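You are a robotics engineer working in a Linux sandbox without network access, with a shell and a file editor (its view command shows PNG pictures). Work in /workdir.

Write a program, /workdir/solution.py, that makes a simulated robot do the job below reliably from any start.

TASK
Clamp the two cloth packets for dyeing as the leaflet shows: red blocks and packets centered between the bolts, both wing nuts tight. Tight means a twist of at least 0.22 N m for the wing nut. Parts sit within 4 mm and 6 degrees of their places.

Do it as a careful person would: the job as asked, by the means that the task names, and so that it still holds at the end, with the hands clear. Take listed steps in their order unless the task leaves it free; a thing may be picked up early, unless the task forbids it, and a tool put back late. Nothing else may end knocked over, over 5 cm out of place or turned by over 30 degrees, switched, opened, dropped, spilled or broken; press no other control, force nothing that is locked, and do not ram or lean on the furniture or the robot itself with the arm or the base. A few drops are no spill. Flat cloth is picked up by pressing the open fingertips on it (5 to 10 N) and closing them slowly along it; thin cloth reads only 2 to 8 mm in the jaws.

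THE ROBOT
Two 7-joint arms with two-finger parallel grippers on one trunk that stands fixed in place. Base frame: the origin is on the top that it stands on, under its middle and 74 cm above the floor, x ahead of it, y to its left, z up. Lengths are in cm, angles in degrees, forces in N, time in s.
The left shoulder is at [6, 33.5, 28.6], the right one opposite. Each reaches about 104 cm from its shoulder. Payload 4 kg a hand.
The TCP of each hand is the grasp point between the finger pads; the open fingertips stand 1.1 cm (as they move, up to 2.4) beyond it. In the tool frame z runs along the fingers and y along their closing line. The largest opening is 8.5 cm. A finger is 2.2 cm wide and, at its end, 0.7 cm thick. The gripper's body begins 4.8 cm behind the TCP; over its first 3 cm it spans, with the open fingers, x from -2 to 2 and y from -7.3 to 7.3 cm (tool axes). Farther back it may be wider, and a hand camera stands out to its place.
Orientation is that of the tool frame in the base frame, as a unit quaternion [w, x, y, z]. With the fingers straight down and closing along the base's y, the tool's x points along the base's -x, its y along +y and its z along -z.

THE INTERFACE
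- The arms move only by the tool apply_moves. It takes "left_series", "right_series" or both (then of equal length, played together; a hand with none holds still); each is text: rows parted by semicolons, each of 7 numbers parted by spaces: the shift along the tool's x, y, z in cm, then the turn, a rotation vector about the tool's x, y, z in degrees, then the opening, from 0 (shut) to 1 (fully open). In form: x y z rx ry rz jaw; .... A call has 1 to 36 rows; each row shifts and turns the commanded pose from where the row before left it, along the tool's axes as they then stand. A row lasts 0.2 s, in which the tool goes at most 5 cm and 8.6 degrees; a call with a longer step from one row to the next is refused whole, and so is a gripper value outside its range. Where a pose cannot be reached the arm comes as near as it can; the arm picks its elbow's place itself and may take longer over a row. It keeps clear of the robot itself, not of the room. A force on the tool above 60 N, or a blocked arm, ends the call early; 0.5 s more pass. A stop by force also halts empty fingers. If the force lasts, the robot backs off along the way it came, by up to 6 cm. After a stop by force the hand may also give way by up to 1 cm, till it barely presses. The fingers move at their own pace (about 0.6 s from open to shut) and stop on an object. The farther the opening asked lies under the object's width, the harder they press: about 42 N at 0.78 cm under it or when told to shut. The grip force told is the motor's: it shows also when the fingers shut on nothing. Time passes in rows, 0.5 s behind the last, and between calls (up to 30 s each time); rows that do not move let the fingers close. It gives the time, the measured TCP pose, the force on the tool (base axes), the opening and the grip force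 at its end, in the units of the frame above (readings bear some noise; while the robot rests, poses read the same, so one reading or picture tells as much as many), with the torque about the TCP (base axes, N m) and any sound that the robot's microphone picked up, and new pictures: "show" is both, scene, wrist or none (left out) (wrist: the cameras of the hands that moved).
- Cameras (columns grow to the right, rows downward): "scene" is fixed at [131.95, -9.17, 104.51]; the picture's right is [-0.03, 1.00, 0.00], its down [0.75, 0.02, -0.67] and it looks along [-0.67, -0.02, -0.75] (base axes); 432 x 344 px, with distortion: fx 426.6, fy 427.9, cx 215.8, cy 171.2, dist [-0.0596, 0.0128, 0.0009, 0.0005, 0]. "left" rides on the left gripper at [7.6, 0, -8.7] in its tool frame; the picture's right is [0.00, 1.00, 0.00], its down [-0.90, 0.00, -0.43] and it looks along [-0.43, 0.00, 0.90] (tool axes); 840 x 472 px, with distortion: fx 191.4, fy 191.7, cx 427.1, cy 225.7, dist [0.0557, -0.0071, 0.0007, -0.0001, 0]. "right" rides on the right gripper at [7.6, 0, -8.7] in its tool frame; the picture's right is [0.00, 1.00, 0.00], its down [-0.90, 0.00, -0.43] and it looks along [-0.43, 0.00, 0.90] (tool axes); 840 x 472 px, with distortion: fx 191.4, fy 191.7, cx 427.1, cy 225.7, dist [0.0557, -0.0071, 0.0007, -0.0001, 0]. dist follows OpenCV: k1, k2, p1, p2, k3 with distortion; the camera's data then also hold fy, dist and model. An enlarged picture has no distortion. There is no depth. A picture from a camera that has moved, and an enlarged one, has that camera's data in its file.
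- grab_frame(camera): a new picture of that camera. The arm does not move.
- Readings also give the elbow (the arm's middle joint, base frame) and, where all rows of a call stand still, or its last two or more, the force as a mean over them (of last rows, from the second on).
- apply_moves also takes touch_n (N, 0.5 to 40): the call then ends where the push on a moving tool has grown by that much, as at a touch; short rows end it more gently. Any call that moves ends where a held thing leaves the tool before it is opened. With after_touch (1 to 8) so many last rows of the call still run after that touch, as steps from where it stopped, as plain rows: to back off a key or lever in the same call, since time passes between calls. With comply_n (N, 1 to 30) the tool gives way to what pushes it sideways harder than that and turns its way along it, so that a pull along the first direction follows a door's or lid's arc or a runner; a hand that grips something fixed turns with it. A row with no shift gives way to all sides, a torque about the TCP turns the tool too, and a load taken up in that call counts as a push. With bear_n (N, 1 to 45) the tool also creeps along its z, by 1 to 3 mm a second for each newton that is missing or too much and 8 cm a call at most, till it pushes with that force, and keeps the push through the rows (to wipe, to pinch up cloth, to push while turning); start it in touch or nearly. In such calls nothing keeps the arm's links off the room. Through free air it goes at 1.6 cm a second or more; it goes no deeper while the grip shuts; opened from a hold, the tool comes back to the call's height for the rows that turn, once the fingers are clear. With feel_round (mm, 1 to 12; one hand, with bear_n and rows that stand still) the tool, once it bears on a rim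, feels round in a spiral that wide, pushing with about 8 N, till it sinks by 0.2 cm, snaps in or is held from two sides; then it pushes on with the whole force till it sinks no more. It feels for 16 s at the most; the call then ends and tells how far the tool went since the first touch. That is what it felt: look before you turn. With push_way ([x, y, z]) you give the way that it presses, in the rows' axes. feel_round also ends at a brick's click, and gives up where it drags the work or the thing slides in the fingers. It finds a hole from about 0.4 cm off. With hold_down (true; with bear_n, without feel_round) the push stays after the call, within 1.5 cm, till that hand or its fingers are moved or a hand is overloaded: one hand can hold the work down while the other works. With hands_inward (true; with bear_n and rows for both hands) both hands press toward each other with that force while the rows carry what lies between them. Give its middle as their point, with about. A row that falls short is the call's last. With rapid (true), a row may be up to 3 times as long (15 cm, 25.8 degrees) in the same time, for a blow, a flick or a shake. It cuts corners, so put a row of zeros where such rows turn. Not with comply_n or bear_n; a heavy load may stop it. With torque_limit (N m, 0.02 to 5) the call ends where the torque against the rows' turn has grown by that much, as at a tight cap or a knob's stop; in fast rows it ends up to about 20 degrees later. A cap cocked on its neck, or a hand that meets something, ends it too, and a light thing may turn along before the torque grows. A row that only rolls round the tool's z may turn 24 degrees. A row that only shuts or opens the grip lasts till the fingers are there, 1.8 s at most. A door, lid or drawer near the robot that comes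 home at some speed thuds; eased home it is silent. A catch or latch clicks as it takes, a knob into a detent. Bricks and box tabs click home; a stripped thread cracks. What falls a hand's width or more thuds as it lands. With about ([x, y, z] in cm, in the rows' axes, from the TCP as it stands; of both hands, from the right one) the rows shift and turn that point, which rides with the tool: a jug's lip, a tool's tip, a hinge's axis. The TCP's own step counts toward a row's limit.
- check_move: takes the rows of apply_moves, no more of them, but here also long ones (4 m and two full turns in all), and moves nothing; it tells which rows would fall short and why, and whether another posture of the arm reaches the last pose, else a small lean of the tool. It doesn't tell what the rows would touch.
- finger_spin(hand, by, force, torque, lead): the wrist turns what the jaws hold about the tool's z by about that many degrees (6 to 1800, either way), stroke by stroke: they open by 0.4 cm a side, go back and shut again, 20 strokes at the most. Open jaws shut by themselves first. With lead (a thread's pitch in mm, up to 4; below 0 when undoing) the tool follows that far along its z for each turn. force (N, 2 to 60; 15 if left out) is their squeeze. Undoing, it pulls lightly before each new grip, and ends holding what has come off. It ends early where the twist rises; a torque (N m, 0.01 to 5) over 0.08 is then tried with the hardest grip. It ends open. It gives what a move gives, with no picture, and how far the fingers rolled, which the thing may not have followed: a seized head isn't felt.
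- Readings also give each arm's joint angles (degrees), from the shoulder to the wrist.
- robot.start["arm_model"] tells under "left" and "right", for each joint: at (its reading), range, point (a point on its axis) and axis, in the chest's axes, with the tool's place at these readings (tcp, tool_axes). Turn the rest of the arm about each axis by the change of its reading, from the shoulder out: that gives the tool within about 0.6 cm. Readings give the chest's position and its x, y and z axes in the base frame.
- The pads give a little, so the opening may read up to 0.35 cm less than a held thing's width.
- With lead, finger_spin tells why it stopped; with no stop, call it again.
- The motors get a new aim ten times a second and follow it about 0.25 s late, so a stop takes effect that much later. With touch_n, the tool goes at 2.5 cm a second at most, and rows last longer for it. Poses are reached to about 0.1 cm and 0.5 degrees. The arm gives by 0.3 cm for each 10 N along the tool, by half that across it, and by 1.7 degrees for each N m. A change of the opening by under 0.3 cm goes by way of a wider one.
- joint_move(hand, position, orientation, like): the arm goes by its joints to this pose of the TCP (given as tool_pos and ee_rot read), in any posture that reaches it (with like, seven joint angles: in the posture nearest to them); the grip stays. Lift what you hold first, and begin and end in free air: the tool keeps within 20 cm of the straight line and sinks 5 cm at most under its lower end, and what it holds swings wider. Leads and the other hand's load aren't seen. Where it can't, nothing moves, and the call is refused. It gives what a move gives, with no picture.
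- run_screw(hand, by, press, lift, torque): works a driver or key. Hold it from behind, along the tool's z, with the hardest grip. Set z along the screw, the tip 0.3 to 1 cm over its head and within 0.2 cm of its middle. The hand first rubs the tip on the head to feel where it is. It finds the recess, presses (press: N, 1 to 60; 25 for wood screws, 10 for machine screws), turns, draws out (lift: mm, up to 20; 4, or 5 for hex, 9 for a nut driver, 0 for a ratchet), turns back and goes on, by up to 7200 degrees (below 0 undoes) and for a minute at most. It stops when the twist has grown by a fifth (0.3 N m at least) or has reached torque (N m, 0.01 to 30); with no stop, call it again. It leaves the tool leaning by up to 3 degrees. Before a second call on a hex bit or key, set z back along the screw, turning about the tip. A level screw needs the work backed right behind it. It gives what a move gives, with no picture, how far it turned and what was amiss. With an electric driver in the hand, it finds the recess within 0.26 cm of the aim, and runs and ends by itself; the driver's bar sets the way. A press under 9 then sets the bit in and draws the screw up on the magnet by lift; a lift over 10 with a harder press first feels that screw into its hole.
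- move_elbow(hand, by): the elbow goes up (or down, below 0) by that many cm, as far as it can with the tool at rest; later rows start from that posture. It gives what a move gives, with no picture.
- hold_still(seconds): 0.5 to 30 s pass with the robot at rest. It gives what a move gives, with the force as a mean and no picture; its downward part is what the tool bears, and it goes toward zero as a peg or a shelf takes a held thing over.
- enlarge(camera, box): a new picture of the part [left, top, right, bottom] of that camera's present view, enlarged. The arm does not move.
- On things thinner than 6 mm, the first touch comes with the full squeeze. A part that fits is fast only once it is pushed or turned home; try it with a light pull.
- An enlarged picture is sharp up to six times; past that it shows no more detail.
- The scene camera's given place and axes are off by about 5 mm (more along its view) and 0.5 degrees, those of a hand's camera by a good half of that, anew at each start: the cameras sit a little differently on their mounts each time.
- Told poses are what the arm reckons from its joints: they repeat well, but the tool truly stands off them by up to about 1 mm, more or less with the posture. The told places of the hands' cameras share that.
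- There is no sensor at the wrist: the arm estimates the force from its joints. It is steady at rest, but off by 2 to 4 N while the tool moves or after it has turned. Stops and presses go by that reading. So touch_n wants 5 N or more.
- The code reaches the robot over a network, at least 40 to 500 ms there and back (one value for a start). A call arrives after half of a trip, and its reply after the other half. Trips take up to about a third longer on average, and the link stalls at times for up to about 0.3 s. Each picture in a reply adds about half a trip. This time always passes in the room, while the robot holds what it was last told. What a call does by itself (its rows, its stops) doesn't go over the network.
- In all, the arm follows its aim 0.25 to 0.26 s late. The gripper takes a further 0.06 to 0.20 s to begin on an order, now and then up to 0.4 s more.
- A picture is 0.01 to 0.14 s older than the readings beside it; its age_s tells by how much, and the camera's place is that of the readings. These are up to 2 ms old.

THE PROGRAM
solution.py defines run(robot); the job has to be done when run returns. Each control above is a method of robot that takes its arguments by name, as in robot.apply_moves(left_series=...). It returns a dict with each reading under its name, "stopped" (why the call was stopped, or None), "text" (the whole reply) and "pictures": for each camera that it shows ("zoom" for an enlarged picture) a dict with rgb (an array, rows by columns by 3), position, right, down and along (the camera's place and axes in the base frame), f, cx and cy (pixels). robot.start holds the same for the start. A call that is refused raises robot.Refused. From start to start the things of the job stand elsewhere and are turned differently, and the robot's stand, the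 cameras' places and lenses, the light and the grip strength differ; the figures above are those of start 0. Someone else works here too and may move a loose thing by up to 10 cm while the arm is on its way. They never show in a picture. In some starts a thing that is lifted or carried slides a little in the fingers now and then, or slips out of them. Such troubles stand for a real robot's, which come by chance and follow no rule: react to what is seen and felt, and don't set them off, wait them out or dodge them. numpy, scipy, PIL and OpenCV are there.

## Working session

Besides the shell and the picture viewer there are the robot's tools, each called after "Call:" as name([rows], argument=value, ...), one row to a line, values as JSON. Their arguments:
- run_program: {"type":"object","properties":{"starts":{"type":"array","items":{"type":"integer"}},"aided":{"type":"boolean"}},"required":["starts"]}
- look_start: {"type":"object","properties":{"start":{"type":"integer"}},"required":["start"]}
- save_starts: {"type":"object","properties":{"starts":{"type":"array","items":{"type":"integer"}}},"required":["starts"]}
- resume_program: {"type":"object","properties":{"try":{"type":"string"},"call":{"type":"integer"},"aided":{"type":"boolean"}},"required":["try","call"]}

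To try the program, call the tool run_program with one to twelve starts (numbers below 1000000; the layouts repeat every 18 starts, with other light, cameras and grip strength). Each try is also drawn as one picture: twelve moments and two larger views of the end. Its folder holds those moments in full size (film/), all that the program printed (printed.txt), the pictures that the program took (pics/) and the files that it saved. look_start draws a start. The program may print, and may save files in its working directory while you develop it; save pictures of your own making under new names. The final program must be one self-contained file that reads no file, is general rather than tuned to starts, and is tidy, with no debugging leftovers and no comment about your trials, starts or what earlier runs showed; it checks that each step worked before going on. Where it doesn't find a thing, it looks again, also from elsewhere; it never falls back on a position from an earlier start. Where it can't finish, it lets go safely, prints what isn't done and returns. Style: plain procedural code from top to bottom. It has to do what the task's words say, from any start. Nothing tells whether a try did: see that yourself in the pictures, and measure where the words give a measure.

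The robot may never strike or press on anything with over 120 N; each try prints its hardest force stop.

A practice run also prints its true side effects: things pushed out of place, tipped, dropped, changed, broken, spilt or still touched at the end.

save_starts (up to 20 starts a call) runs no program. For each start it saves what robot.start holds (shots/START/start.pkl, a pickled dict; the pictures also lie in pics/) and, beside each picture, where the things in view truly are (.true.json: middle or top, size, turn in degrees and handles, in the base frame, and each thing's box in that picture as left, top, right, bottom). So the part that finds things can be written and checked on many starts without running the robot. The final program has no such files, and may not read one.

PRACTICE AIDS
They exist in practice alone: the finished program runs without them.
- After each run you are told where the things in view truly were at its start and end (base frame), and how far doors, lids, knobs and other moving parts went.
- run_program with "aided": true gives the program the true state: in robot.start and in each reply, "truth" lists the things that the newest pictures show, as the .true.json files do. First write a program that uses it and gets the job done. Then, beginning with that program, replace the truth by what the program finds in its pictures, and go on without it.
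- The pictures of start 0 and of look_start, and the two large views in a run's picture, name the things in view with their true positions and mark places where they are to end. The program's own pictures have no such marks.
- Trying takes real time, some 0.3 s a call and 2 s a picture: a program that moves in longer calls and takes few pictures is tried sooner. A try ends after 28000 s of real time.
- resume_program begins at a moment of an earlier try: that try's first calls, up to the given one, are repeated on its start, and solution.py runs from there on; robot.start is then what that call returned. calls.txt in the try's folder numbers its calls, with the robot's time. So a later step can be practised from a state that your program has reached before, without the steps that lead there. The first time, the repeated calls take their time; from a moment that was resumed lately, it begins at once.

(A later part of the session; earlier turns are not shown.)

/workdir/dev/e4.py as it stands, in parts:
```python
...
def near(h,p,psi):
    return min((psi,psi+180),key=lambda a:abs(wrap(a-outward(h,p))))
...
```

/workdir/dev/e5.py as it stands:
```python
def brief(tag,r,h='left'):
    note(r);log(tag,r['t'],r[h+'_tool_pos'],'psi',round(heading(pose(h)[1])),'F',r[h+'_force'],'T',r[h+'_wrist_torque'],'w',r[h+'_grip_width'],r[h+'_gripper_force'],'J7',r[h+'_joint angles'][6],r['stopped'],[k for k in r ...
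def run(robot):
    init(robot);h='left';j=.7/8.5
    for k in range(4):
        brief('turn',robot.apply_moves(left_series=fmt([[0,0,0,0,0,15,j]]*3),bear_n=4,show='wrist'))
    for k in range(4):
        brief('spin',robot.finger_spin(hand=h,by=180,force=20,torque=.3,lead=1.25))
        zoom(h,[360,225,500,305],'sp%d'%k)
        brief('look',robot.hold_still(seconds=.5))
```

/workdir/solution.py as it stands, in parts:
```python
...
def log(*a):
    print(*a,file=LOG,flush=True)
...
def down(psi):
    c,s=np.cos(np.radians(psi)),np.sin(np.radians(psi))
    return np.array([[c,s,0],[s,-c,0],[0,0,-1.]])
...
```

View /workdir/view/a.png

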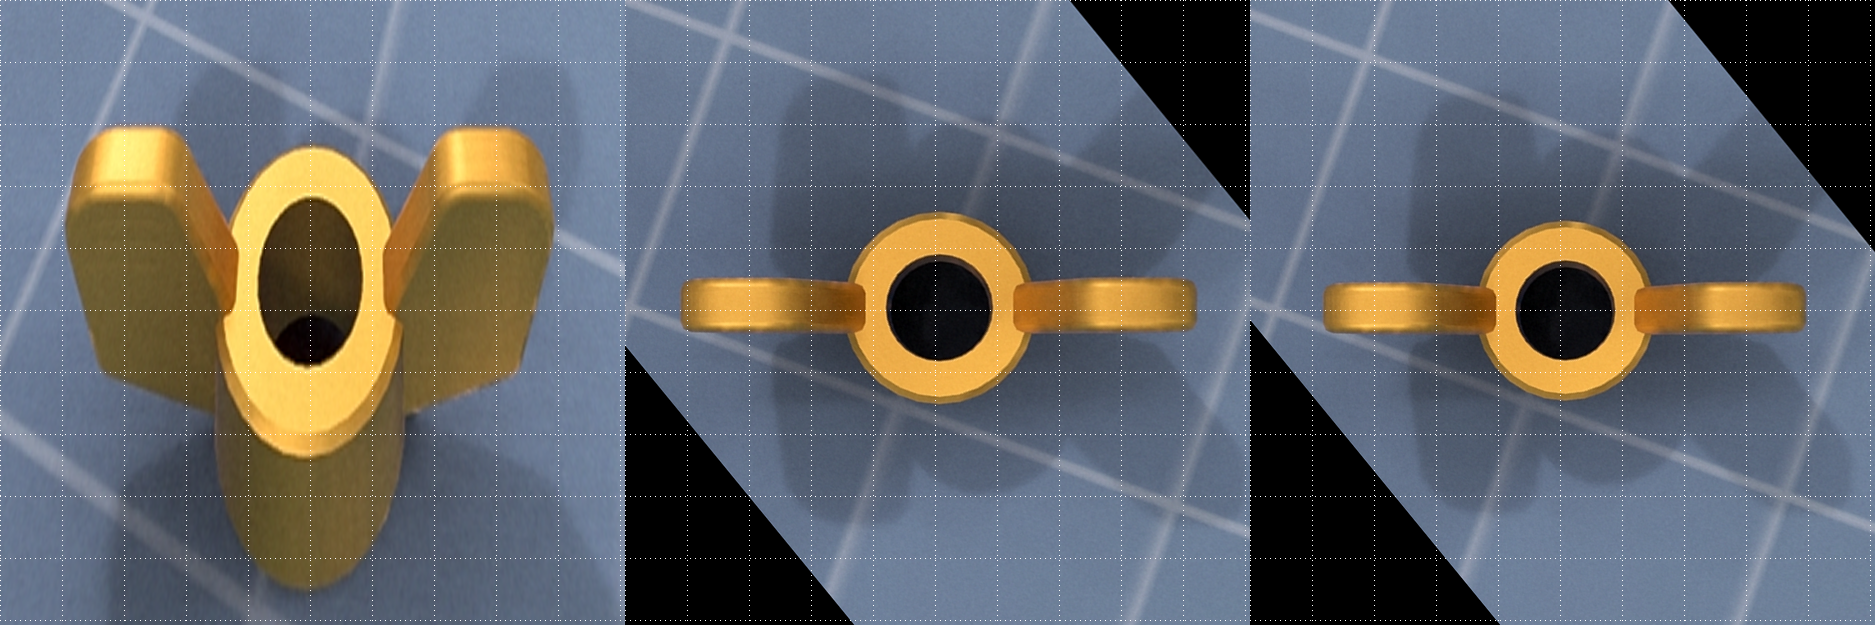

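```bash
mkdir -p /workdir/src && cd /workdir && cat > src/a_base.py <<'E'
"""Clamps two cloth packets for dyeing, in the order that the leaflet shows.

Lengths are in cm, angles in degrees. A pose is a 4 x 4 matrix in the robot's base frame. A part's
frame lies in the middle of its underside, with x along its length. A step that goes wrong raises
RuntimeError; the hand then lets go, looks for the part anew and tries again.
"""
import itertools

import cv2
import numpy as np
from scipy.ndimage import gaussian_filter1d
from scipy.optimize import least_squares
from scipy.spatial.transform import Rotation

# The kit: colour, length, width and height of each part (of a wing nut: its hub).
KIT = {
    'base': ('wood', 22.0, 9.0, 2.2),
    'block': ('red', 4.6, 4.6, 1.3),
    'white packet': ('white', 10.4, 5.2, 1.6),
    'yellow packet': ('yellow', 10.4, 5.2, 1.6),
    'bar': ('wood', 20.4, 4.0, 1.6),
    'washer': ('white', 2.4, 2.4, 0.2),
    'nut': ('yellow', 1.54, 1.54, 1.1),
}
ROUND = ('block', 'washer', 'nut')
MAT_TOP, STICK_TOP, BASE_TOP, BOLT_TOP = 1.1, 1.9, 3.3, 11.8
BOLT_X, BOLT_END_RADIUS, RING_RADIUS = 8.0, 0.31, 2.4
HOLE_RADIUS = {'bar': 0.48, 'washer': 0.44, 'nut': 0.425}
WING = [(0.6, 0.3), (1.7, 0.6), (1.97, 1.75), (1.75, 2.05), (1.15, 2.05), (0.6, 1.15)]
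FLAT_ANGLE = 22.5       # from a nut's wings to the nearest flat of its hub
PITCH = 0.125

# The leaflet's steps: the part, the height that it rests at, and its bolt (0: between the bolts).
STEPS = [('block', 3.3, 0), ('white packet', 4.6, 0), ('yellow packet', 6.2, 0), ('block', 7.8, 0),
         ('bar', 9.1, 0), ('washer', 10.7, 1), ('washer', 10.7, -1), ('nut', 11.7, 1), ('nut', 11.7, -1)]
NUT_SEAT = 10.9

# Tones as log(red / green) and log(green / blue), counted from the tone of the mat.
TONES = {'mat': (0.02, 0.01), 'white': (0.24, 0.25), 'wood': (0.43, 0.50), 'yellow': (0.35, 0.85),
         'red': (1.05, 0.41)}

HANDS = ('left', 'right')
ARM_REACH, WRIST_TO_TCP, FULL_OPENING = 73.0, 31.0, 8.5
CAMERA_X = 7.6
CRUISE, HIGH = 18.0, 33.0
FINGERS_DOWN = np.diag([1.0, -1.0, -1.0, 1.0])

state = {}


# ---------------------------------------------------------------- geometry

def wrap(angle, period=360):
    return (angle + period / 2) % period - period / 2


def shift(x=0.0, y=0.0, z=0.0, rx=0.0, ry=0.0, rz=0.0):
    """The pose made of a shift and a rotation vector."""
    pose = np.eye(4)
    pose[:3, :3] = Rotation.from_rotvec([rx, ry, rz], degrees=True).as_matrix()
    pose[:3, 3] = x, y, z
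    return pose


def numbers(pose):
    """The shift and the rotation vector of a pose."""
    return np.r_[pose[:3, 3], Rotation.from_matrix(pose[:3, :3]).as_rotvec(degrees=True)]


def between(first, second):
    """The second pose in the frame of the first."""
    return np.linalg.inv(first) @ second


def transform(pose, points):
    return np.asarray(points) @ pose[:3, :3].T + pose[:3, 3]


def heading(pose):
    return np.degrees(np.arctan2(pose[1, 0], pose[0, 0]))


def tilt(pose):
    return np.degrees(np.arccos(min(1.0, abs(pose[2, 2]))))


def apart(first, second):
    """The distance of two poses over the table."""
    return np.linalg.norm(first[:2, 3] - second[:2, 3])


def upright(point, angle=0.0):
    return shift(*point, rz=angle)


def at_height(pose, z):
    return shift(z=z - pose[2, 3]) @ pose


def on_base(x, z):
    """The pose on the long axis of the clamp's base, x from its middle, at height z."""
    return at_height(state['base'] @ shift(x), z)


# ---------------------------------------------------------------- arms

def call(name, **arguments):
    reply = getattr(state['robot'], name)(**arguments)
    state['now'].update(reply)
    return reply


def tool(hand):
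    """The measured pose of the TCP."""
    w, x, y, z = state['now'][hand + '_ee_rot']
    return shift(*state['now'][hand + '_tool_pos'], *Rotation.from_quat([x, y, z, w]).as_rotvec(degrees=True))


def opening(hand):
    return state['now'][hand + '_grip_width']


def tip_depth(width):
    """How far the fingertips stand beyond the TCP at this opening."""
    return np.sqrt(5.7 ** 2 - (width / 2 - 0.55) ** 2) - 3.28


def outward(hand, pose):
    """The direction from the hand's shoulder to the pose."""
    x, y, _ = pose[:3, 3] - state['shoulder'][hand]
    return np.degrees(np.arctan2(y, x))


def swing(hand, pose):
    """How far the camera's side of the hand is turned from outward; the wrist ends near 180."""
    return wrap(heading(pose) - outward(hand, pose))


def spare_reach(hand, pose):
    """How much farther out over the table the arm could bring this tool pose."""
    wrist = pose[:3, 3] - WRIST_TO_TCP * pose[:3, 2] - state['shoulder'][hand]
    return np.sqrt(max(0.0, ARM_REACH ** 2 - wrist[2] ** 2)) - np.linalg.norm(wrist[:2])


def within_reach(hand, pose):
    """The tool pose, drawn toward the shoulder as far as the arm needs it."""
    wrist = pose[:2, 3] - WRIST_TO_TCP * pose[:2, 2] - state['shoulder'][hand][:2]
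    return shift(*wrist / np.linalg.norm(wrist) * min(0.0, spare_reach(hand, pose))) @ pose


def play(hand, course, **options):
    """Runs the hand through (pose, opening) pairs, a row each. Returns why it stopped, or None."""
    for first in range(0, len(course), 36):
        aim, rows = state['aim'][hand], []
        for pose, width in course[first:first + 36]:
            row = np.round(numbers(between(aim, pose)), 2)
            aim = aim @ shift(*row)
            rows.append(' '.join('%.2f' % value for value in row) + ' %.3f' % min(1.0, width / FULL_OPENING))
            state['jaw'][hand] = width
        stopped = call('apply_moves', **{hand + '_series': ';'.join(rows)}, **options)['stopped']
        miss = numbers(between(aim, tool(hand)))
        if np.linalg.norm(miss[3:]) > 2:
            aim = tool(hand)
        elif stopped or 'bear_n' in options or np.linalg.norm(miss[:3]) > 0.4:
            aim = aim @ shift(*miss[:3])
        state['aim'][hand] = aim
        if stopped:
            return stopped
    return None


def line(hand, start, goal, stride):
    """Poses from start to goal, a row apart, on the way round that the wrist allows."""
    joint = state['wrist_way'][hand] * state['now'][hand + '_joint angles'][6]
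    begin = swing(hand, start)
    if start is state['aim'][hand]:
        begin = joint + wrap(begin - joint)
    turn = swing(hand, goal) - begin + wrap(outward(hand, goal) - outward(hand, start))
    lean = numbers(between(shift(rz=turn) @ start, goal))[3:]
    way = goal[:3, 3] - start[:3, 3]
    count = int(max(np.linalg.norm(way) / stride, (abs(turn) + np.linalg.norm(lean)) / 8.3)) + 1
    poses = []
    for share in np.arange(1, count + 1) / count:
        pose = shift(rz=turn * share) @ start @ shift(0, 0, 0, *lean * share)
        pose[:3, 3] = start[:3, 3] + way * share
        poses.append(pose)
    return poses


def move(hand, *goals, width=None, stride=4.5):
    """Moves through free air by way of these poses, with a pause at each corner."""
    start, poses = state['aim'][hand], []
    for goal in goals:
        if np.abs(numbers(between(start, goal))).max() > 0.01 or goal is goals[-1]:
            poses += poses[-1:] + line(hand, start, goal, stride)
            start = goal
    stopped = play(hand, [(pose, state['jaw'][hand] if width is None else width) for pose in poses])
    if stopped:
        raise RuntimeError('a move was stopped: ' + stopped)


def set_opening(hand, width):
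    play(hand, [(state['aim'][hand], width)] * 2)


def settle(hand, goal, tolerance):
    """Nudges the hand till it measures right over the goal."""
    for _ in range(5):
        error = goal[:3, 3] - tool(hand)[:3, 3]
        turn = wrap(heading(goal) - heading(tool(hand)))
        if np.linalg.norm(error[:2]) + 0.1 * abs(turn) < tolerance:
            return
        aim = state['aim'][hand]
        nudged = shift(rz=0.8 * turn) @ aim
        nudged[:3, 3] = aim[:3, 3] + 0.8 * error
        move(hand, nudged)
    if apart(goal, tool(hand)) > 0.3:
        raise RuntimeError('the arm does not reach its place')


def lower(hand, depth, force, stride=0.1):
    """Goes straight down by depth, or till the hand touches something."""
    aim = state['aim'][hand]
    poses = [shift(z=-z) @ aim for z in np.linspace(0, depth, int(depth / stride) + 2)[1:]]
    return play(hand, [(pose, state['jaw'][hand]) for pose in poses], touch_n=force)


def way_up(hand, z):
    """The pose over the hand, at height z or higher."""
    aim = state['aim'][hand]
    return within_reach(hand, at_height(aim, max(z, aim[2, 3])))


def park(hand):
    """Takes the hand up and out to its own side, high enough to pass over the leaflet."""
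    x, y, _ = state['shoulder'][hand]
    rest = upright([x + 33, y + np.sign(y) * 12, HIGH], np.sign(y) * 20) @ FINGERS_DOWN
    move(hand, way_up(hand, CRUISE), way_up(hand, HIGH), rest)
    state['working'].discard(hand)


def travel(hand, goal, width=None):
    """Goes up, across and down to the goal, once the other hand is out of the way."""
    for other in state['working'] - {hand}:
        park(other)
    state['working'].add(hand)
    start = way_up(hand, CRUISE)
    across = within_reach(hand, at_height(goal, max(start[2, 3], goal[2, 3])))
    move(hand, start, across, within_reach(hand, goal), width=width, stride=3.5 if state['held'] else 4.5)
E
cat > src/b_vision.py <<'E'


# ---------------------------------------------------------------- pictures

def as_view(picture, camera):
    """A picture with the corrected pose of its camera and a mask for each tone."""
    view = dict(picture, told=np.eye(4))
    view['told'][:3] = np.column_stack([picture[key] for key in ('right', 'down', 'along', 'position')])
    view['pose'] = view['told'] @ state['mount'].get(camera, np.eye(4))
    view['rgb'] = np.asarray(picture['rgb'], np.float32)
    logs = np.log(cv2.GaussianBlur(view['rgb'], (0, 0), 0.8) + 4)
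    tone = np.dstack([logs[..., 0] - logs[..., 1], logs[..., 1] - logs[..., 2], logs.mean(axis=2)])
    blue = (tone[..., 0] < -0.05) & (tone[..., 1] < -0.08) & (tone[..., 2] > 3.5)
    if blue.mean() > 0.05 or (camera not in state['mat_tone'] and blue.any()):
        state['mat_tone'][camera] = np.median(tone[blue], axis=0)
    tone -= state['mat_tone'].get(camera, (-0.15, -0.2, 4.8))
    nearest = np.argmin([np.hypot(tone[..., 0] - a, tone[..., 1] - b) for a, b in TONES.values()], axis=0)
    for index, name in enumerate(TONES):
        darkest = {'white': -0.2, 'wood': -0.45}.get(name, -1.0)
        view[name] = np.float32((nearest == index) & (tone[..., 2] > darkest))
    return view


def project(view, points):
    """The pixels that show these points; far outside the picture for what lies out of sight."""
    local = transform(np.linalg.inv(view['pose']), points)
    x, y = np.moveaxis(local[..., :2] / np.maximum(local[..., 2:], 1e-3), -1, 0)
    k1, k2, p1, p2, k3 = view.get('dist', np.zeros(5))
    r2 = np.minimum(x * x + y * y, 7.0)
    gain = 1 + r2 * (k1 + r2 * (k2 + r2 * k3))
    x, y = x * gain + 2 * p1 * x * y + p2 * (r2 + 2 * x * x), y * gain + 2 * p2 * x * y + p1 * (r2 + 2 * y * y)
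    pixels = np.stack([view['cx'] + view['f'] * x, view['cy'] + view.get('fy', view['f']) * y], axis=-1)
    return np.clip(pixels, -1e4, 1e4)


def sample(image, pixels):
    return cv2.remap(image, np.float32(pixels), None, cv2.INTER_LINEAR)


def grid(pose, half, cell):
    """The points of a square in the pose's x-y plane; rows run along y, columns along x."""
    ticks = np.arange(-round(half / cell), round(half / cell) + 1) * cell
    x, y = np.meshgrid(ticks, ticks)
    return transform(pose, np.dstack([x, y, np.zeros_like(x)]))


def box(pose, half_x, half_y, low=0.0, high=0.0):
    return transform(pose, list(itertools.product((-half_x, half_x), (-half_y, half_y), (low, high))))


def look(camera):
    return as_view(call('grab_frame', camera=camera)['pictures'][camera], camera)


def look_at(hand, points):
    """An enlarged picture of these points from the hand's camera."""
    lens = dict(state['lens'][hand], pose=tool(hand) @ state['lens'][hand]['in_tool'] @ state['mount'][hand])
    size = np.array(lens['rgb'].shape[1::-1], float)
    pixels = np.clip(project(lens, points), 0, size)
    half = size / 2 * np.clip((np.ptp(pixels, axis=0) / size).max(), 1 / 6, 1)
    middle = np.clip((pixels.min(axis=0) + pixels.max(axis=0)) / 2, half, size - half)
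    frame = [int(value) for value in np.r_[middle - half, middle + half]]
    return as_view(call('enlarge', camera=hand, box=frame)['pictures']['zoom'], hand)


# ---------------------------------------------------------------- fitting shapes to pictures

def circle(radius, z=0.0, x=0.0):
    angles = np.linspace(0, 2 * np.pi, 48, endpoint=False)
    return np.column_stack([x + radius * np.cos(angles), radius * np.sin(angles), np.full(48, z)])


def bodies(kind):
    """The convex pieces of a part, each as its corners."""
    _, length, width, height = KIT[kind]
    if kind not in ROUND:
        return [box(np.eye(4), length / 2, width / 2, 0, height)]
    pieces = [np.vstack([circle(width / 2), circle(width / 2, height - (0.07 if kind == 'nut' else 0))])]
    if kind == 'nut':
        pieces += [np.array([(side * x, y, z) for x, z in WING for y in (-0.19, 0.19)]) for side in (-1, 1)]
    return pieces


def holes(kind):
    """The upper rims of a part's holes."""
    places = (-BOLT_X, BOLT_X) if kind == 'bar' else (0,)
    return [circle(HOLE_RADIUS[kind], KIT[kind][3], x) for x in places] if kind in HOLE_RADIUS else []


def outline(view, pose, pieces, rims):
    """Points on the pieces' joint silhouette and on the rims, and their normals in the picture."""
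    hulls = []
    for corners in pieces + rims:
        pixels = np.float32(project(view, transform(pose, corners)))
        order = cv2.convexHull(pixels, returnPoints=False)[:, 0]
        hulls.append((corners[order], pixels[order]))
    points, normals = [], []
    for index, (corners, pixels) in enumerate(hulls):
        sides = np.roll(pixels, -1, axis=0) - pixels
        lengths = np.linalg.norm(sides, axis=1) + 1e-6
        count = 80 if index == 0 else 36
        along = np.interp((np.arange(count) + 0.5) / count * lengths.sum(), np.r_[0, np.cumsum(lengths)],
                          np.arange(len(lengths) + 1))
        for side, share in zip(along.astype(int), along % 1):
            pixel = tuple(float(value) for value in pixels[side] + share * sides[side])
            others = [hull for other, (_, hull) in enumerate(hulls[:len(pieces)]) if other != index < len(pieces)]
            if all(cv2.pointPolygonTest(hull, pixel, False) < 0 for hull in others):
                points.append(corners[side] + share * (corners[(side + 1) % len(corners)] - corners[side]))
                normals.append(np.array([sides[side, 1], -sides[side, 0]]) / lengths[side])
    return np.array(points), np.array(normals)


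def fit(view, tone, pieces, rims, start, give, bands):
    """Fits a shape to the edges of a tone's mask, or to any edges if the tone is 'rgb'.

    give tells how freely each of the pose's six numbers may change; each of the bands is how far
    one round searches. Returns the pose and the share of the outline that lies on an edge.
    """
    change, give = np.zeros(6), np.array(give, float)
    for band in bands:
        pose = start @ shift(*change * give)
        points, normals = outline(view, pose, pieces, rims)
        scale = view['f'] / np.maximum(transform(between(view['pose'], pose), points)[:, 2], 1.0)
        pixels = project(view, transform(pose, points))
        offsets = np.linspace(-band, band, 41) * scale[:, None]
        lines = pixels[:, None] + normals[:, None] * offsets[..., None]
        slope = gaussian_filter1d(sample(view[tone], lines), 2, axis=1, order=1)
        slope = np.linalg.norm(slope, axis=2) / 40 if tone == 'rgb' else -slope
        best = (slope * np.exp(-0.5 * np.linspace(-1, 1, 41) ** 2)).argmax(axis=1)
        rows = np.arange(len(points))
        inside = sample(np.ones_like(view['mat']), lines).min(axis=1) > 0.99
        seen = inside & (slope[rows, best] > 0.02) & (best > 1) & (best < 39)
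        found = lines[rows, best]

        def misses(values):
            moved = project(view, transform(start @ shift(*values * give), points))
            return (((moved - found) * normals).sum(axis=1) / scale)[seen]

        change = least_squares(lambda values: np.r_[misses(values) / (band / 5), 0.5 * values], change,
                               loss='cauchy').x
    return start @ shift(*change * give), (np.abs(misses(change)) < band / 3).sum() / len(points)


def find_circle(view, near, radius, reach):
    """The circle of this radius in the plane of the pose near, within reach of it, or None."""
    cell = radius / 16
    image = cv2.GaussianBlur(sample(view['rgb'], project(view, grid(near, reach + 1.3 * radius, cell))), (0, 0), 1.0)
    gx, gy = cv2.Sobel(image, -1, 1, 0) / 8, cv2.Sobel(image, -1, 0, 1) / 8
    xx, xy, yy = (gx * gx).sum(axis=2), (gx * gy).sum(axis=2), (gy * gy).sum(axis=2)
    x, y = np.meshgrid(np.arange(-20.0, 21), np.arange(-20.0, 21))
    r2 = x * x + y * y + 1e-6
    ring = np.exp(-0.5 * (np.sqrt(r2) - 16) ** 2)
    ring /= ring.sum() * r2
    votes = (cv2.filter2D((xx - yy) / (xx + yy + 12), -1, ring * (x * x - y * y))
             + cv2.filter2D(2 * xy / (xx + yy + 12), -1, ring * 2 * x * y))[20:-20, 20:-20]
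    row, column = np.array(np.unravel_index(votes.argmax(), votes.shape)) - len(votes) // 2
    start = near @ shift(column * cell, row * cell)
    pose, share = fit(view, 'rgb', [], [circle(radius)], start, (radius, radius, 1, 0, 0, 0),
                      (0.25 * radius, 0.15 * radius))
    if votes.max() < 0.35 or share < 0.45:
        return None
    eye, middle = transform(np.linalg.inv(near), [view['pose'][:3, 3], pose[:3, 3]])
    return near @ shift(*eye + (middle - eye) * eye[2] / (eye[2] - middle[2]))


def footprint(kind, angle, cell):
    """On a grid round the part's middle, how far each cell lies outside the part."""
    _, length, width, _ = KIT[kind]
    x, y, _ = np.moveaxis(grid(shift(rz=-angle), length / 2 + 4.5, cell), -1, 0)
    return np.hypot(x, y) - width / 2 if kind in ROUND else np.maximum(abs(x) - length / 2, abs(y) - width / 2)


def mean_under(image, mask):
    return cv2.filter2D(image, -1, np.float32(mask / mask.sum()), borderType=cv2.BORDER_CONSTANT)


def off_clamp(view):
    """A mask of the pixels in which the clamp, as far as it is built, does not show."""
    mask = np.ones_like(view['mat'])
    if state['base'] is not None:
        built = state['top'] - MAT_TOP
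        for corners in box(state['base'], 11.2, 4.7, 0, 2.3), box(state['base'], 10.4 if built > 9 else 5.4, 2.8, 0, built):
            cv2.fillConvexPoly(mask, cv2.convexHull(np.int32(project(view, corners))), 0)
    return mask


def spot(view, kind, near, half, loose=True):
    """Rough poses of a part that lies at the height of near and within half of it, the best first."""
    tone, length, width, height = KIT[kind]
    cell, gap, weight = (0.1, 0.5, 2.0) if length < 3 else (0.25, 0.4, 1.0)
    points = grid(upright(near[:3, 3] + [0, 0, height / 2]), half + length / 2 + 2, cell)
    pixels = project(view, points)
    own = sample(view[tone] * off_clamp(view) if loose and kind != 'base' else view[tone], pixels)
    mat = sample(view['mat'], pixels)
    angles = [0] if kind in ROUND else np.arange(0, 180, 5)
    scores = []
    for angle in angles:
        outside = footprint(kind, angle, cell)
        rim = (outside > gap) & (outside < gap + 1.2)
        score = mean_under(own, (outside < 0) & (outside > (-0.7 if kind == 'washer' else -9))) - weight * mean_under(own, rim)
        scores.append(score * np.minimum(1, 4 * mean_under(mat, rim)) if loose else score)
    best, turn = np.max(scores, axis=0), np.argmax(scores, axis=0)
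    best[np.abs(points - near[:3, 3])[..., :2].max(axis=2) > half] = 0
    poses = []
    while len(poses) < 3 and best.max() > (0.3 if length < 3 else 0.45):
        index = np.unravel_index(best.argmax(), best.shape)
        poses.append(upright([*points[index][:2], near[2, 3]], angles[turn[index]]))
        best[np.linalg.norm(points - points[index], axis=2) < max(2.2, 0.7 * length)] = 0
    return poses


def wing_angle(view, nut):
    """The direction of a nut's wings in a picture from above, or None if it shows none."""
    level = upright(transform(nut, [0, 0, 1.8]))
    points = grid(level, 2.4, 0.04)
    offsets = (points - level[:3, 3])[..., :2]
    radius = np.linalg.norm(offsets, axis=2)
    wings = offsets[(sample(view['yellow'], project(view, points)) > 0.5) & (radius > 1.15) & (radius < 2.3)]
    if len(wings) < 100:
        return None
    (xx, xy), (_, yy) = np.cov(wings.T)
    return np.degrees(np.arctan2(2 * xy, xx - yy)) / 2


def measure(view, kind, rough):
    """The exact pose of a part that lies flat near the rough pose, or None."""
    tone, _, width, height = KIT[kind]
    if kind in ('washer', 'nut'):
        top = find_circle(view, rough @ shift(z=height), width / 2 if kind == 'washer' else HOLE_RADIUS[kind], 0.9)
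        if top is None:
            return None
        pose = top @ shift(z=-height)
        angle = wing_angle(view, pose) if kind == 'nut' else 0
        return None if angle is None else upright(pose[:3, 3], angle)
    pose, share = fit(view, tone, bodies(kind), [], rough, (1, 1, 0, 0, 0, 10 * (kind not in ROUND)), (1.2, 0.6, 0.4))
    return pose if share > 0.4 else None


def measure_held(hand, kind, expected):
    """The part's pose in the tool's frame, as the hand's camera shows it."""
    tone, length, width, height = KIT[kind]
    pose = tool(hand) @ expected
    view = look_at(hand, box(pose, max(length / 2, 2) + 1, width / 2 + 0.6, -0.5, height + 1))
    if kind in ('washer', 'nut'):
        top = find_circle(view, pose @ shift(z=height), width / 2 if kind == 'washer' else HOLE_RADIUS[kind], 1.2)
        if top is None:
            return None
        pose, share = fit(view, 'rgb', bodies(kind), holes(kind), top @ shift(z=-height),
                          (0.2, 0.2, 0.2, 3, 5, 10 * (kind == 'nut')), (0.2, 0.12, 0.08))
    elif kind == 'bar':
        hole = find_circle(view, pose @ shift(BOLT_X, 0, height), HOLE_RADIUS[kind], 2.0)
        if hole is None:
            return None
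        pose, share = fit(view, 'rgb', bodies(kind), holes(kind), hole @ shift(-BOLT_X, 0, -height),
                          (0.3, 0.1, 0.3, 0, 5, 1), (0.5, 0.3, 0.15))
    else:
        pose, share = fit(view, tone, bodies(kind), [], pose, (1, 0.1, 0.3, 0, 5, 1), (1.2, 0.6, 0.3, 0.2))
    return between(tool(hand), pose) if share > 0.4 else None
E
cat > src/c_task.py <<'E'


# ---------------------------------------------------------------- finding the clamp and the parts

def best_hand(part, goal):
    """The hand that reaches the part and its goal best; the working one if both do."""
    def cost(hand):
        there = spare_reach(hand, at_height(part, 7.5) @ FINGERS_DOWN)
        back = spare_reach(hand, at_height(goal, CRUISE) @ FINGERS_DOWN)
        return max(0, 1 - there) + 8 * (back < 1) + 0.5 * (hand not in state['working'])
    return min(HANDS, key=cost)


def over(hand, pose, angle, back, z=CRUISE):
    """The tool pose with this heading that stands back from the pose by so much."""
    return within_reach(hand, upright([*pose[:2, 3], z], angle) @ shift(-back) @ FINGERS_DOWN)


def crosswise(hand):
    """The heading across the clamp's base that points away from the hand's shoulder."""
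    away = outward(hand, state['base'])
    return away + wrap(heading(state['base']) + 90 - away, 180)


def surveys(middle):
    """Pictures of the table, one after another: from where the cameras are, then from elsewhere."""
    for hand in sorted(state['working']):
        yield look(hand)
    yield look('scene')
    for along, turn in (0, 0), (20, 0), (-20, 0), (10, 70), (-10, -70):
        place = middle @ shift(along)
        hand = best_hand(place, place)
        away = outward(hand, place)
        travel(hand, over(hand, place, away + wrap(heading(middle) + 90 - away, 180) + turn, 0, HIGH - 5))
        yield look(hand)


def bolt_end(view, side, reach):
    """The pose of a bolt's end, or of the bore of the nut on it, or None."""
    if side in state['nuts']:
        return find_circle(view, on_base(side * BOLT_X, state['nuts'][side] + KIT['nut'][3]), HOLE_RADIUS['nut'], reach)
    return find_circle(view, on_base(side * BOLT_X, BOLT_TOP), BOLT_END_RADIUS, reach)


def fix_base(view, reach=0.8):
    """Takes the base's pose from its two bolts. Returns whether both show where they should."""
    ends = [bolt_end(view, side, reach) for side in (1, -1)]
    if ends[0] is None or ends[1] is None or abs(apart(*ends) - 2 * BOLT_X) > 0.4 * reach:
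        return False
    x, y, _ = ends[0][:3, 3] - ends[1][:3, 3]
    state['base'] = upright([*(ends[0][:2, 3] + ends[1][:2, 3]) / 2, MAT_TOP], np.degrees(np.arctan2(y, x)))
    return True


def adopt_base(view, near, half):
    """Takes the base's pose from its outline, if the picture shows it. Each bolt keeps its side."""
    for rough in spot(view, 'base', near, half)[:1]:
        pose = measure(view, 'base', rough)
        pose = rough if pose is None else pose
        state['base'] = upright(pose[:3, 3], heading(near) + wrap(heading(pose) - heading(near), 180))
        return True
    return False


def view_base(hand, turn=0, margin=1.0):
    """A picture of the clamp from above."""
    travel(hand, over(hand, state['base'], crosswise(hand) + turn, 5))
    ends = box(on_base(0, BOLT_TOP), BOLT_X + margin + 1, margin + 1)
    return look_at(hand, np.vstack([box(state['base'], 11 + margin, 4.5 + margin, 0, 2.2), ends]))


def sight_base(hand):
    """Looks down on the clamp and renews its pose; looks round for it if it has been moved."""
    view = view_base(hand)
    if fix_base(view):
        return view
    last = state['base']
    for survey in surveys(last):
        if adopt_base(survey, last, 20):
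            view = view_base(hand, margin=3)
            if adopt_base(view, state['base'], 3) and fix_base(view):
                return view
    state['base'] = last
    raise RuntimeError('the bolts are not to be seen')


def sight_bolt(hand, side, angle):
    """Looks down on one bolt, with this heading, and renews its place."""
    for _ in range(2):
        bolt = on_base(side * BOLT_X, BOLT_TOP)
        travel(hand, over(hand, bolt, angle, CAMERA_X))
        view = look_at(hand, box(bolt, 3, 3))
        end = bolt_end(view, side, 0.8)
        if end is not None:
            state['base'] = shift(*(end[:2, 3] - bolt[:2, 3])) @ state['base']
            return view
        sight_base(hand)
    raise RuntimeError('a bolt is not to be seen')


def calibrate(hand):
    """Finds how the hand's camera truly sits, from three views of the ring and the bolts' ends."""
    marks = np.array([[0, 0, BASE_TOP], [BOLT_X, 0, BOLT_TOP], [-BOLT_X, 0, BOLT_TOP]]) - [0, 0, MAT_TOP]
    sightings = []
    for turn in 55, 0, -55, -25, 25:
        view = view_base(hand, turn, margin=1.5 if sightings else 3.5)
        if not adopt_base(view, state['base'], 4):
            return False
        circles = [find_circle(view, on_base(0, BASE_TOP), RING_RADIUS, 1.2), bolt_end(view, 1, 1.2), bolt_end(view, -1, 1.2)]
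        sightings += [(view, mark, project(view, found[:3, 3])) for mark, found in zip(marks, circles) if found is not None]
        if len(sightings) < 9:
            continue
        give, start = np.array([0.4, 0.4, 0.4, 0.4, 0.4, 0.4, 2, 2, 5]), state['base']

        def misses(values):
            mount, (x, y, angle) = shift(*(values * give)[:6]), (values * give)[6:]
            errors = []
            for seen, mark, pixel in sightings:
                point = transform(start @ shift(x, y, rz=angle), mark)
                scale = np.linalg.norm(point - seen['told'][:3, 3]) / seen['f']
                errors += list((project(dict(seen, pose=seen['told'] @ mount), point) - pixel) * scale)
            return np.array(errors)

        rough = least_squares(lambda values: np.r_[misses(values) / 0.02, values], np.zeros(9), loss='soft_l1').x
        best = least_squares(lambda values: np.r_[misses(values) / 0.02, values], rough, loss='cauchy').x
        if (np.abs(misses(best)) < 0.05).sum() >= 17:
            state['mount'][hand] = shift(*(best * give)[:6])
            x, y, angle = (best * give)[6:]
            state['base'] = start @ shift(x, y, rz=angle)
            return True
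    return False


def find_base():
    """Finds the clamp's base and calibrates the cameras of both hands on it."""
    middle = upright([52, 0, MAT_TOP], 90)
    waiting = list(HANDS)
    for view in surveys(middle):
        if adopt_base(view, middle, 40):
            while waiting and calibrate(waiting[0]):
                waiting.pop(0)
            if not waiting:
                return
    raise RuntimeError('the base of the clamp is not to be found')


def on_stick(view, washer):
    """Whether wood shows right beside the washer."""
    beside = transform(washer, [circle(radius) for radius in (1.5, 1.7, 1.9)])
    return sample(view['wood'], project(view, beside)).mean() > 0.06


def examine(hand, kind, guess):
    """Looks straight down on a loose part. Returns its pose and the picture, or None."""
    _, length, width, _ = KIT[kind]
    for _ in range(2):
        away = outward(hand, guess)
        angle = away if kind in ROUND else away + wrap(heading(guess) + 90 * (kind == 'bar') - away, 180)
        travel(hand, over(hand, guess, angle, CAMERA_X))
        view = look_at(hand, box(guess, length / 2 + 5, width / 2 + 5))
        for rough in sorted(spot(view, kind, guess, 4), key=lambda pose: apart(pose, guess)):
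            if kind == 'washer':
                rough = at_height(rough, STICK_TOP if on_stick(view, rough) else MAT_TOP)
            part = measure(view, kind, rough)
            if part is not None:
                break
        else:
            return None
        if apart(part, guess) < 2.5:
            break
        guess = part
    return part, view


def find_loose(kind, goal):
    """Finds a part on the table. Returns the hand for it, its pose and a picture from above."""
    for survey in surveys(state['base']):
        for guess in spot(survey, kind, state['base'], 48)[:2]:
            hand = best_hand(guess, goal)
            found = examine(hand, kind, guess)
            if found:
                return (hand, *found)
    raise RuntimeError('no %s is to be found' % kind)


def find_on_clamp(hand, kind, level, side):
    """The pose of the part on the clamp, or None if it is not there."""
    if kind in ('washer', 'nut'):
        bolt = on_base(side * BOLT_X, BOLT_TOP)
        travel(hand, over(hand, bolt, outward(hand, bolt), CAMERA_X))
        view = look_at(hand, box(bolt, 3, 3))
        part = measure(view, kind, at_height(bolt, level))
        end = bolt_end(view, side, 0.8)
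        if kind == 'washer' and end is not None:
            state['base'] = shift(*(end[:2, 3] - bolt[:2, 3])) @ state['base']
        return part
    view = sight_base(hand)
    if kind == 'bar':
        pose, share = fit(view, 'rgb', bodies(kind), holes(kind), on_base(0, level), (0.2, 0.2, 0, 0, 0, 2), (0.4, 0.2))
        return pose if share > 0.4 else None
    for rough in spot(view, kind, on_base(0, level), 5, loose=False):
        part = measure(view, kind, rough)
        if part is not None:
            return part
    return None


# ---------------------------------------------------------------- picking and placing

def clamp_clearance(pose, width):
    """How far the open hand at this pose stays from the bolts and from what is stacked."""
    balls = np.array([(0, side * y, z, radius) for side in (-1, 1) for y, z, radius in
                      ((width / 2 + 0.6, -0.5, 1.2), (width / 2 + 1.3, -3.2, 1.8), (4.7, -8, 2.1))]
                     + [(0, 0, -8.5, 3.8), (CAMERA_X, 0, -10, 3.0)])
    x, y, z = transform(between(at_height(state['base'], 0), pose), balls[:, :3]).T
    blocks = [(abs(x) - 11, abs(y) - 4.5, z - BASE_TOP),
              (abs(x) - (10.2 if state['top'] > 10 else 5.2), abs(y) - 2.6, z - state['top']),
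              (abs(abs(x) - BOLT_X) - 0.4, abs(y) - 0.4, z - BOLT_TOP)]
    return min((np.linalg.norm(np.maximum(block, 0), axis=0) - balls[:, 3]).min() for block in blocks)


def plan_grasp(hand, kind, part, view):
    """The best tool pose and opening to take the part: in reach, clear of its neighbours, upright."""
    _, length, width, _ = KIT[kind]
    wide = width + (2.0 if length > 3 else 1.6)
    tips = part[2, 3] + {'bar': 0.05, 'washer': -0.45}.get(kind, 0.2)
    if kind == 'washer' and part[2, 3] < STICK_TOP:
        tips = part[2, 3]
    turns = {'block': range(0, 360, 15), 'washer': range(0, 360, 10), 'nut': (-FLAT_ANGLE, 180 - FLAT_ANGLE)}
    if view is None and kind == 'block':
        part = upright(part[:3, 3], heading(state['base']))
    x, y = np.meshgrid(np.linspace(-1.4, 1.4, 9), np.linspace(width / 2 + 0.45, wide / 2 + 1.1, 7))
    fingers = np.vstack([np.dstack([x, side * y, 0 * x]) for side in (-1, 1)])
    if view is not None:
        taken = cv2.morphologyEx(1 - view['mat'], cv2.MORPH_OPEN, np.ones((5, 5), np.uint8))
    options = []
    for turn, along in itertools.product(turns.get(kind, (0, 180)), (0, -1.5, 1.5, -3, 3) if kind == 'bar' else (0,)):
        frame = part @ shift(along, rz=turn)
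        cost = abs(along) + abs(swing(hand, frame)) / 90 + 50 * (abs(swing(hand, frame)) > 150)
        if view is not None:
            cost += 40 * sample(taken, project(view, transform(frame, fingers))).mean()
        for pitch, roll in itertools.product((0, -6, 6, -12, 12, -20, 20, -30, 30), (0, -4, 4, -8, 8)):
            drop = 1.1 * np.sin(np.radians(abs(pitch))) + width / 2 * np.sin(np.radians(abs(roll)))
            pose = at_height(frame, tips + 0.7 * drop + 0.5) @ shift(rx=roll, ry=pitch) @ FINGERS_DOWN @ shift(z=0.5 - tip_depth(width))
            short = max(0, -spare_reach(hand, shift(z=3.5) @ pose))
            tight = max(0, 0.3 - clamp_clearance(pose, wide)) if view is not None else max(0, abs(wrap(turn, 180)) - 1)
            options.append((cost + abs(pitch) / 4 + abs(roll) / 2 + 3 * bool(pitch or roll) + 30 * short + 20 * tight, pose))
    return min(options, key=lambda option: option[0])[1], wide


def pick(hand, kind, part, view):
    """Takes the part. Returns its pose in the tool's frame."""
    _, length, width, height = KIT[kind]
    grasp, wide = plan_grasp(hand, kind, part, view)
    hover = shift(z=3.5) @ grasp
    travel(hand, hover, wide)
    check = measure(look_at(hand, box(part, length / 2 + 2, width / 2 + 2, 0, height)), kind, part)
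    if check is None or apart(check, part) > 0.6:
        raise RuntimeError('the %s is no longer where it was' % kind)
    settle(hand, hover, 0.08 if length < 3 else 0.15)
    lower(hand, tool(hand)[2, 3] - grasp[2, 3], 8, stride=0.4)
    if tool(hand)[2, 3] > grasp[2, 3] + 0.45:
        raise RuntimeError('the fingers met something beside the %s' % kind)
    set_opening(hand, 0)
    if not width - 0.4 < opening(hand) < width + 0.6:
        raise RuntimeError('the fingers did not close well on the %s' % kind)
    x, _, z = between(tool(hand), part)[:3, 3]
    if kind in ROUND:
        part = upright(part[:3, 3], heading(grasp) + FLAT_ANGLE * (kind == 'nut'))
    else:
        part = upright(part[:3, 3], heading(grasp) + wrap(heading(part) - heading(grasp), 180))
    lean = numbers(FINGERS_DOWN @ between(grasp, upright(part[:3, 3], heading(grasp))))[4]
    held = shift(x, 0, z) @ FINGERS_DOWN @ shift(ry=lean) @ shift(rz=FLAT_ANGLE * (kind == 'nut'))
    state['held'] = (kind, held)
    move(hand, shift(z=3.5) @ state['aim'][hand], stride=1.5)
    return held


def release(hand, width):
    set_opening(hand, width)
    state['held'] = None


def set_down(hand):
    """Lays the held part on a free piece of the mat, within easy reach, and returns that place."""
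    kind, held = state['held']
    move(hand, way_up(hand, CRUISE), stride=3)
    start = tool(hand) @ held
    view = look(hand)
    points = grid(upright(state['base'][:3, 3]), 40, 0.5)
    free = cv2.morphologyEx(sample(view['mat'], project(view, points)), cv2.MORPH_CLOSE, np.ones((2, 2), np.uint8))
    local = transform(np.linalg.inv(state['base']), points)
    far = [np.linalg.norm(points[..., :2] - state['shoulder'][name][:2], axis=2) for name in (hand, *HANDS)]
    cost = (0.1 * np.linalg.norm(points - start[:3, 3], axis=2) + 3 * np.maximum(0, far[0] - 68)
            + 0.3 * np.maximum(0, np.maximum(*far[1:]) - 68) + 0.5 * np.maximum(0, 35 - far[0]))
    cost += 3 * np.maximum(0, np.minimum(19 - abs(local[..., 0]), 11 - abs(local[..., 1])))
    options = []
    for turn in (0,) if kind in ROUND else (0, -15, 15, -30, 30, -45, 45):
        total = cost + abs(turn) / 30 + 100 * (1 - mean_under(free, footprint(kind, heading(start) + turn, 0.5) < 3))
        index = np.unravel_index(total.argmin(), total.shape)
        options.append((total[index], upright(points[index], heading(start) + turn)))
    place = min(options, key=lambda option: option[0])[1]
    travel(hand, shift(z=3) @ place @ np.linalg.inv(held))
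    lower(hand, 3.6, 6, stride=0.2)
    release(hand, KIT[kind][2] + 2)
    move(hand, way_up(hand, CRUISE))
    return place


def let_go():
    """Frees the working hand after a mishap and lifts it clear."""
    for hand in sorted(state['working']):
        if state['held'] and opening(hand) > 0.5:
            set_down(hand)
        elif state['jaw'][hand] == 0:
            release(hand, opening(hand) + 1.5)
        state['held'] = None
        move(hand, way_up(hand, CRUISE))


def holding(hand, kind):
    """Renews where the part sits in the hand, and makes sure that it can be placed so."""
    if abs(opening(hand) - KIT[kind][2]) > 0.25:
        raise RuntimeError('the %s has slipped in the fingers' % kind)
    held = measure_held(hand, kind, state['held'][1])
    if held is None:
        raise RuntimeError('the %s does not show well in the fingers' % kind)
    state['held'] = (kind, held)
    return held


def place(hand, kind, level, side):
    """Brings the held part to its place on the clamp and lets go once it rests there."""
    _, length, width, _ = KIT[kind]
    bolt = on_base(side * BOLT_X, level)
    away = outward(hand, bolt)
    if side:
        angle = away + 125 * (kind == 'nut')
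        sight_bolt(hand, side, angle)
    else:
        sight_base(hand)
        angle = away + wrap(heading(state['base']) - away, 180)
    goal = upright(on_base(side * BOLT_X, level)[:3, 3], angle + FLAT_ANGLE * (kind == 'nut'))
    clear = BOLT_TOP + 1.2 if kind in HOLE_RADIUS else level + 2.5
    travel(hand, at_height(goal, clear) @ np.linalg.inv(state['held'][1]))
    held = holding(hand, kind)
    if kind == 'nut' and tilt(held) > 6:
        raise RuntimeError('the nut sits askew in the fingers')
    if tilt(held) < 3 or kind == 'nut':
        held = shift(*held[:3, 3]) @ FINGERS_DOWN @ shift(rz=heading(FINGERS_DOWN @ held))
    target = at_height(goal, clear - 0.7 * (kind in HOLE_RADIUS)) @ np.linalg.inv(held)
    move(hand, target)
    settle(hand, target, 0.05 if kind in HOLE_RADIUS else 0.1)
    lower(hand, (tool(hand) @ held)[2, 3] - level + 0.6, 8 if kind == 'bar' else 6, stride=0.08 if side else 0.12)
    rests = (tool(hand) @ held)[2, 3]
    if rests > (BOLT_TOP - 0.2 if kind == 'washer' else level + 0.5):
        raise RuntimeError('the %s does not go down to its place' % kind)
    if kind == 'nut':
        start_nut(hand, held)
    release(hand, NUT_OPENING if kind == 'nut' else width + 1.4)


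def install(kind, level, side):
    """Fetches one part and puts it in its place, till a look at the clamp shows it there."""
    hand, carried, guess = None, False, None
    for _ in range(10):
        try:
            goal = on_base(side * BOLT_X, level)
            part = view = None
            if carried:
                hand = best_hand(goal, goal)
                part, carried = find_on_clamp(hand, kind, level, side), False
                goal = on_base(side * BOLT_X, level)
            if part is not None:
                if apart(part, goal) < 0.25 and (kind in ROUND or abs(wrap(heading(part) - heading(goal), 180)) < 3):
                    return
            else:
                hand = best_hand(guess, goal) if guess is not None else hand
                found = examine(hand, kind, guess) if guess is not None else None
                hand, part, view = (hand, *found) if found else find_loose(kind, goal)
                guess = None
            held = pick(hand, kind, part, view)
            if (tilt(held) > 2 and kind != 'washer') or opening(hand) > KIT[kind][2] + 0.15 \
                    or spare_reach(hand, at_height(goal, CRUISE) @ FINGERS_DOWN) < 0:
                guess = set_down(hand)
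            else:
                carried = True
                place(hand, kind, level, side)
        except (RuntimeError, state['robot'].Refused) as trouble:
            print('Trying again:', trouble)
            let_go()
    raise RuntimeError('the %s could not be put in its place' % kind)


# ---------------------------------------------------------------- the wing nuts

def rolls(pose, angle, stride, width):
    """A course that rolls the hand about its own axis; above 0 it screws a nut down."""
    turns = np.linspace(0, angle, int(abs(angle) / stride - 1e-6) + 2)[1:]
    return [(pose @ shift(rz=turn), width) for turn in turns]


def start_nut(hand, held):
    """Turns the held nut about its own axis, pressing lightly, so that the thread takes it."""
    axis = shift(*held[:2, 3])
    course = [(pose @ np.linalg.inv(axis), 0) for pose, _ in rolls(state['aim'][hand] @ axis, 250, 8, 0)]
    stopped = play(hand, course, bear_n=4)
    if stopped:
        raise RuntimeError('the nut does not start on its bolt: ' + stopped)


def reach_nut(side):
    """Brings an open hand round the nut on this bolt. Returns the hand and the nut's height."""
    bolt = on_base(side * BOLT_X, state['nuts'][side])
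    hand = best_hand(bolt, bolt)
    above = sight_bolt(hand, side, outward(hand, bolt))
    nut = measure(above, 'nut', on_base(side * BOLT_X, state['nuts'][side]))
    if nut is None:
        raise RuntimeError('a nut does not show on its bolt')
    middle = outward(hand, nut) + 20
    angle = middle + wrap(heading(nut) - FLAT_ANGLE - middle, 180)
    travel(hand, over(hand, nut, angle, 0, CRUISE - 1), NUT_OPENING)
    bore = nut @ shift(z=KIT['nut'][3])
    aside = look_at(hand, box(bore, 2, 2))
    second = find_circle(aside, bore, HOLE_RADIUS['nut'], 0.9)
    if second is None:
        raise RuntimeError('a nut does not show on its bolt')
    eyes = [view['pose'][:3, 3] for view in (above, aside)]
    rays = [found[:3, 3] - eye for found, eye in zip((bore, second), eyes)]
    shares = np.linalg.lstsq(np.column_stack([rays[0], -rays[1]]), eyes[1] - eyes[0], rcond=None)[0]
    x, y, z = (eyes[0] + shares[0] * rays[0] + eyes[1] + shares[1] * rays[1]) / 2 - [0, 0, KIT['nut'][3]]
    state['nuts'][side] = z
    grasp = upright([x, y, max(z, NUT_SEAT) + 0.4 + tip_depth(KIT['nut'][2])], angle) @ FINGERS_DOWN
    settle(hand, shift(z=CRUISE - 1 - grasp[2, 3]) @ grasp, 0.1)
    if lower(hand, tool(hand)[2, 3] - grasp[2, 3], 8, stride=0.4) and tool(hand)[2, 3] > grasp[2, 3] + 0.3:
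        raise RuntimeError('the fingers met something beside a nut')
    settle(hand, grasp, 0.06)
    return hand, z


def grip_nut(hand, z=None):
    """Shuts the fingers on the nut's hub, half a turn further back if the wrist has run out."""
    aim, course = state['aim'][hand], []
    if swing(hand, aim) < -75:
        course = [(aim, NUT_OPENING)] + rolls(aim if z is None else at_height(aim, z), -180, 22.5, NUT_OPENING)
        aim = course[-1][0]
        course.append((aim, NUT_OPENING))
    if play(hand, course + [(aim, 0)]) or not 1.2 < opening(hand) < 1.9:
        raise RuntimeError('the fingers did not close well on a nut')


def run_down(side):
    """Screws the nut down till it is close over its washer."""
    for _ in range(5):
        hand, z = reach_nut(side)
        angle = min((z - NUT_SEAT) / PITCH * 360 - 270, 1620)
        if angle < 150:
            return
        while angle > 20:
            grip_nut(hand)
            aim = state['aim'][hand]
            stroke = min(angle, swing(hand, aim) + 90)
            pressed = aim @ shift(z=PITCH * stroke / 360)
            if play(hand, [(pressed, 0)] + rolls(pressed, stroke, 20, 0)):
                raise RuntimeError('a nut does not turn freely')
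            angle -= stroke
        release(hand, NUT_OPENING)
    raise RuntimeError('a nut does not run down its bolt')


def twist(hand, readings=1):
    """The torque about the vertical on the tool, as a mean of readings at rest."""
    values = [state['now'][hand + '_wrist_torque'][2]]
    values += [call('hold_still', seconds=0.5)[hand + '_wrist_torque'][2] for _ in range(readings - 1)]
    return np.mean(values)


def tighten(side):
    """Turns the nut till it bears the twist. Pressing down keeps the loose base from turning too."""
    hand, z = reach_nut(side)
    height, turned, last = state['aim'][hand][2, 3], 0, 0.0 if z > NUT_SEAT + 0.06 else 0.3
    while turned < 1260:
        if state['jaw'][hand] or swing(hand, state['aim'][hand]) < -75:
            grip_nut(hand, height - min(z - NUT_SEAT, PITCH * turned / 360))
        step = 12 if last > 0.2 else 24
        play(hand, rolls(state['aim'][hand], step, 12, 0), bear_n=15, hold_down=True)
        turned += step
        last = twist(hand)
        if last > TWIST:
            held = twist(hand, 3)
            set_opening(hand, 3)
            if held - twist(hand, 3) > TWIST:
                set_opening(hand, NUT_OPENING)
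                state['nuts'][side] = NUT_SEAT
                return
    raise RuntimeError('a nut does not come tight')


def keep_trying(step, side):
    for _ in range(2):
        try:
            return step(side)
        except (RuntimeError, state['robot'].Refused) as trouble:
            print('Trying again:', trouble)
            let_go()
    return step(side)


# ---------------------------------------------------------------- the job

def begin(robot):
    start = robot.start
    state.clear()
    state.update(robot=robot, now=dict(start), working=set(HANDS), held=None, base=None, top=BASE_TOP, nuts={},
                 aim={}, jaw={}, shoulder={}, wrist_way={}, lens={}, mount={}, mat_tone={})
    for hand in HANDS:
        arm = start['arm_model'][hand]
        state['shoulder'][hand] = np.add(start['chest position'], np.dot(arm['point'][1], start['chest axes']))
        state['wrist_way'][hand] = -np.sign(np.dot(arm['axis'][6], arm['tool_axes'][2]))
        state['aim'][hand], state['jaw'][hand], state['mount'][hand] = tool(hand), FULL_OPENING, np.eye(4)
        view = as_view(start['pictures'][hand], hand)
        state['lens'][hand] = dict(view, in_tool=between(tool(hand), view['told']))


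def run(robot):
    begin(robot)
    to_do = [kind for kind, _, _ in STEPS] + ['tightening the nuts']
    try:
        for hand in HANDS:
            park(hand)
        find_base()
        for kind, level, side in STEPS:
            install(kind, level, side)
            state['top'] = max(state['top'], level + KIT[kind][3])
            if kind == 'nut':
                state['nuts'][side] = level
                keep_trying(run_down, side)
            to_do.pop(0)
        for side in -1, 1, -1:
            keep_trying(tighten, side)
        print('Done: the packets are clamped and both wing nuts are tight.')
    except (RuntimeError, robot.Refused) as trouble:
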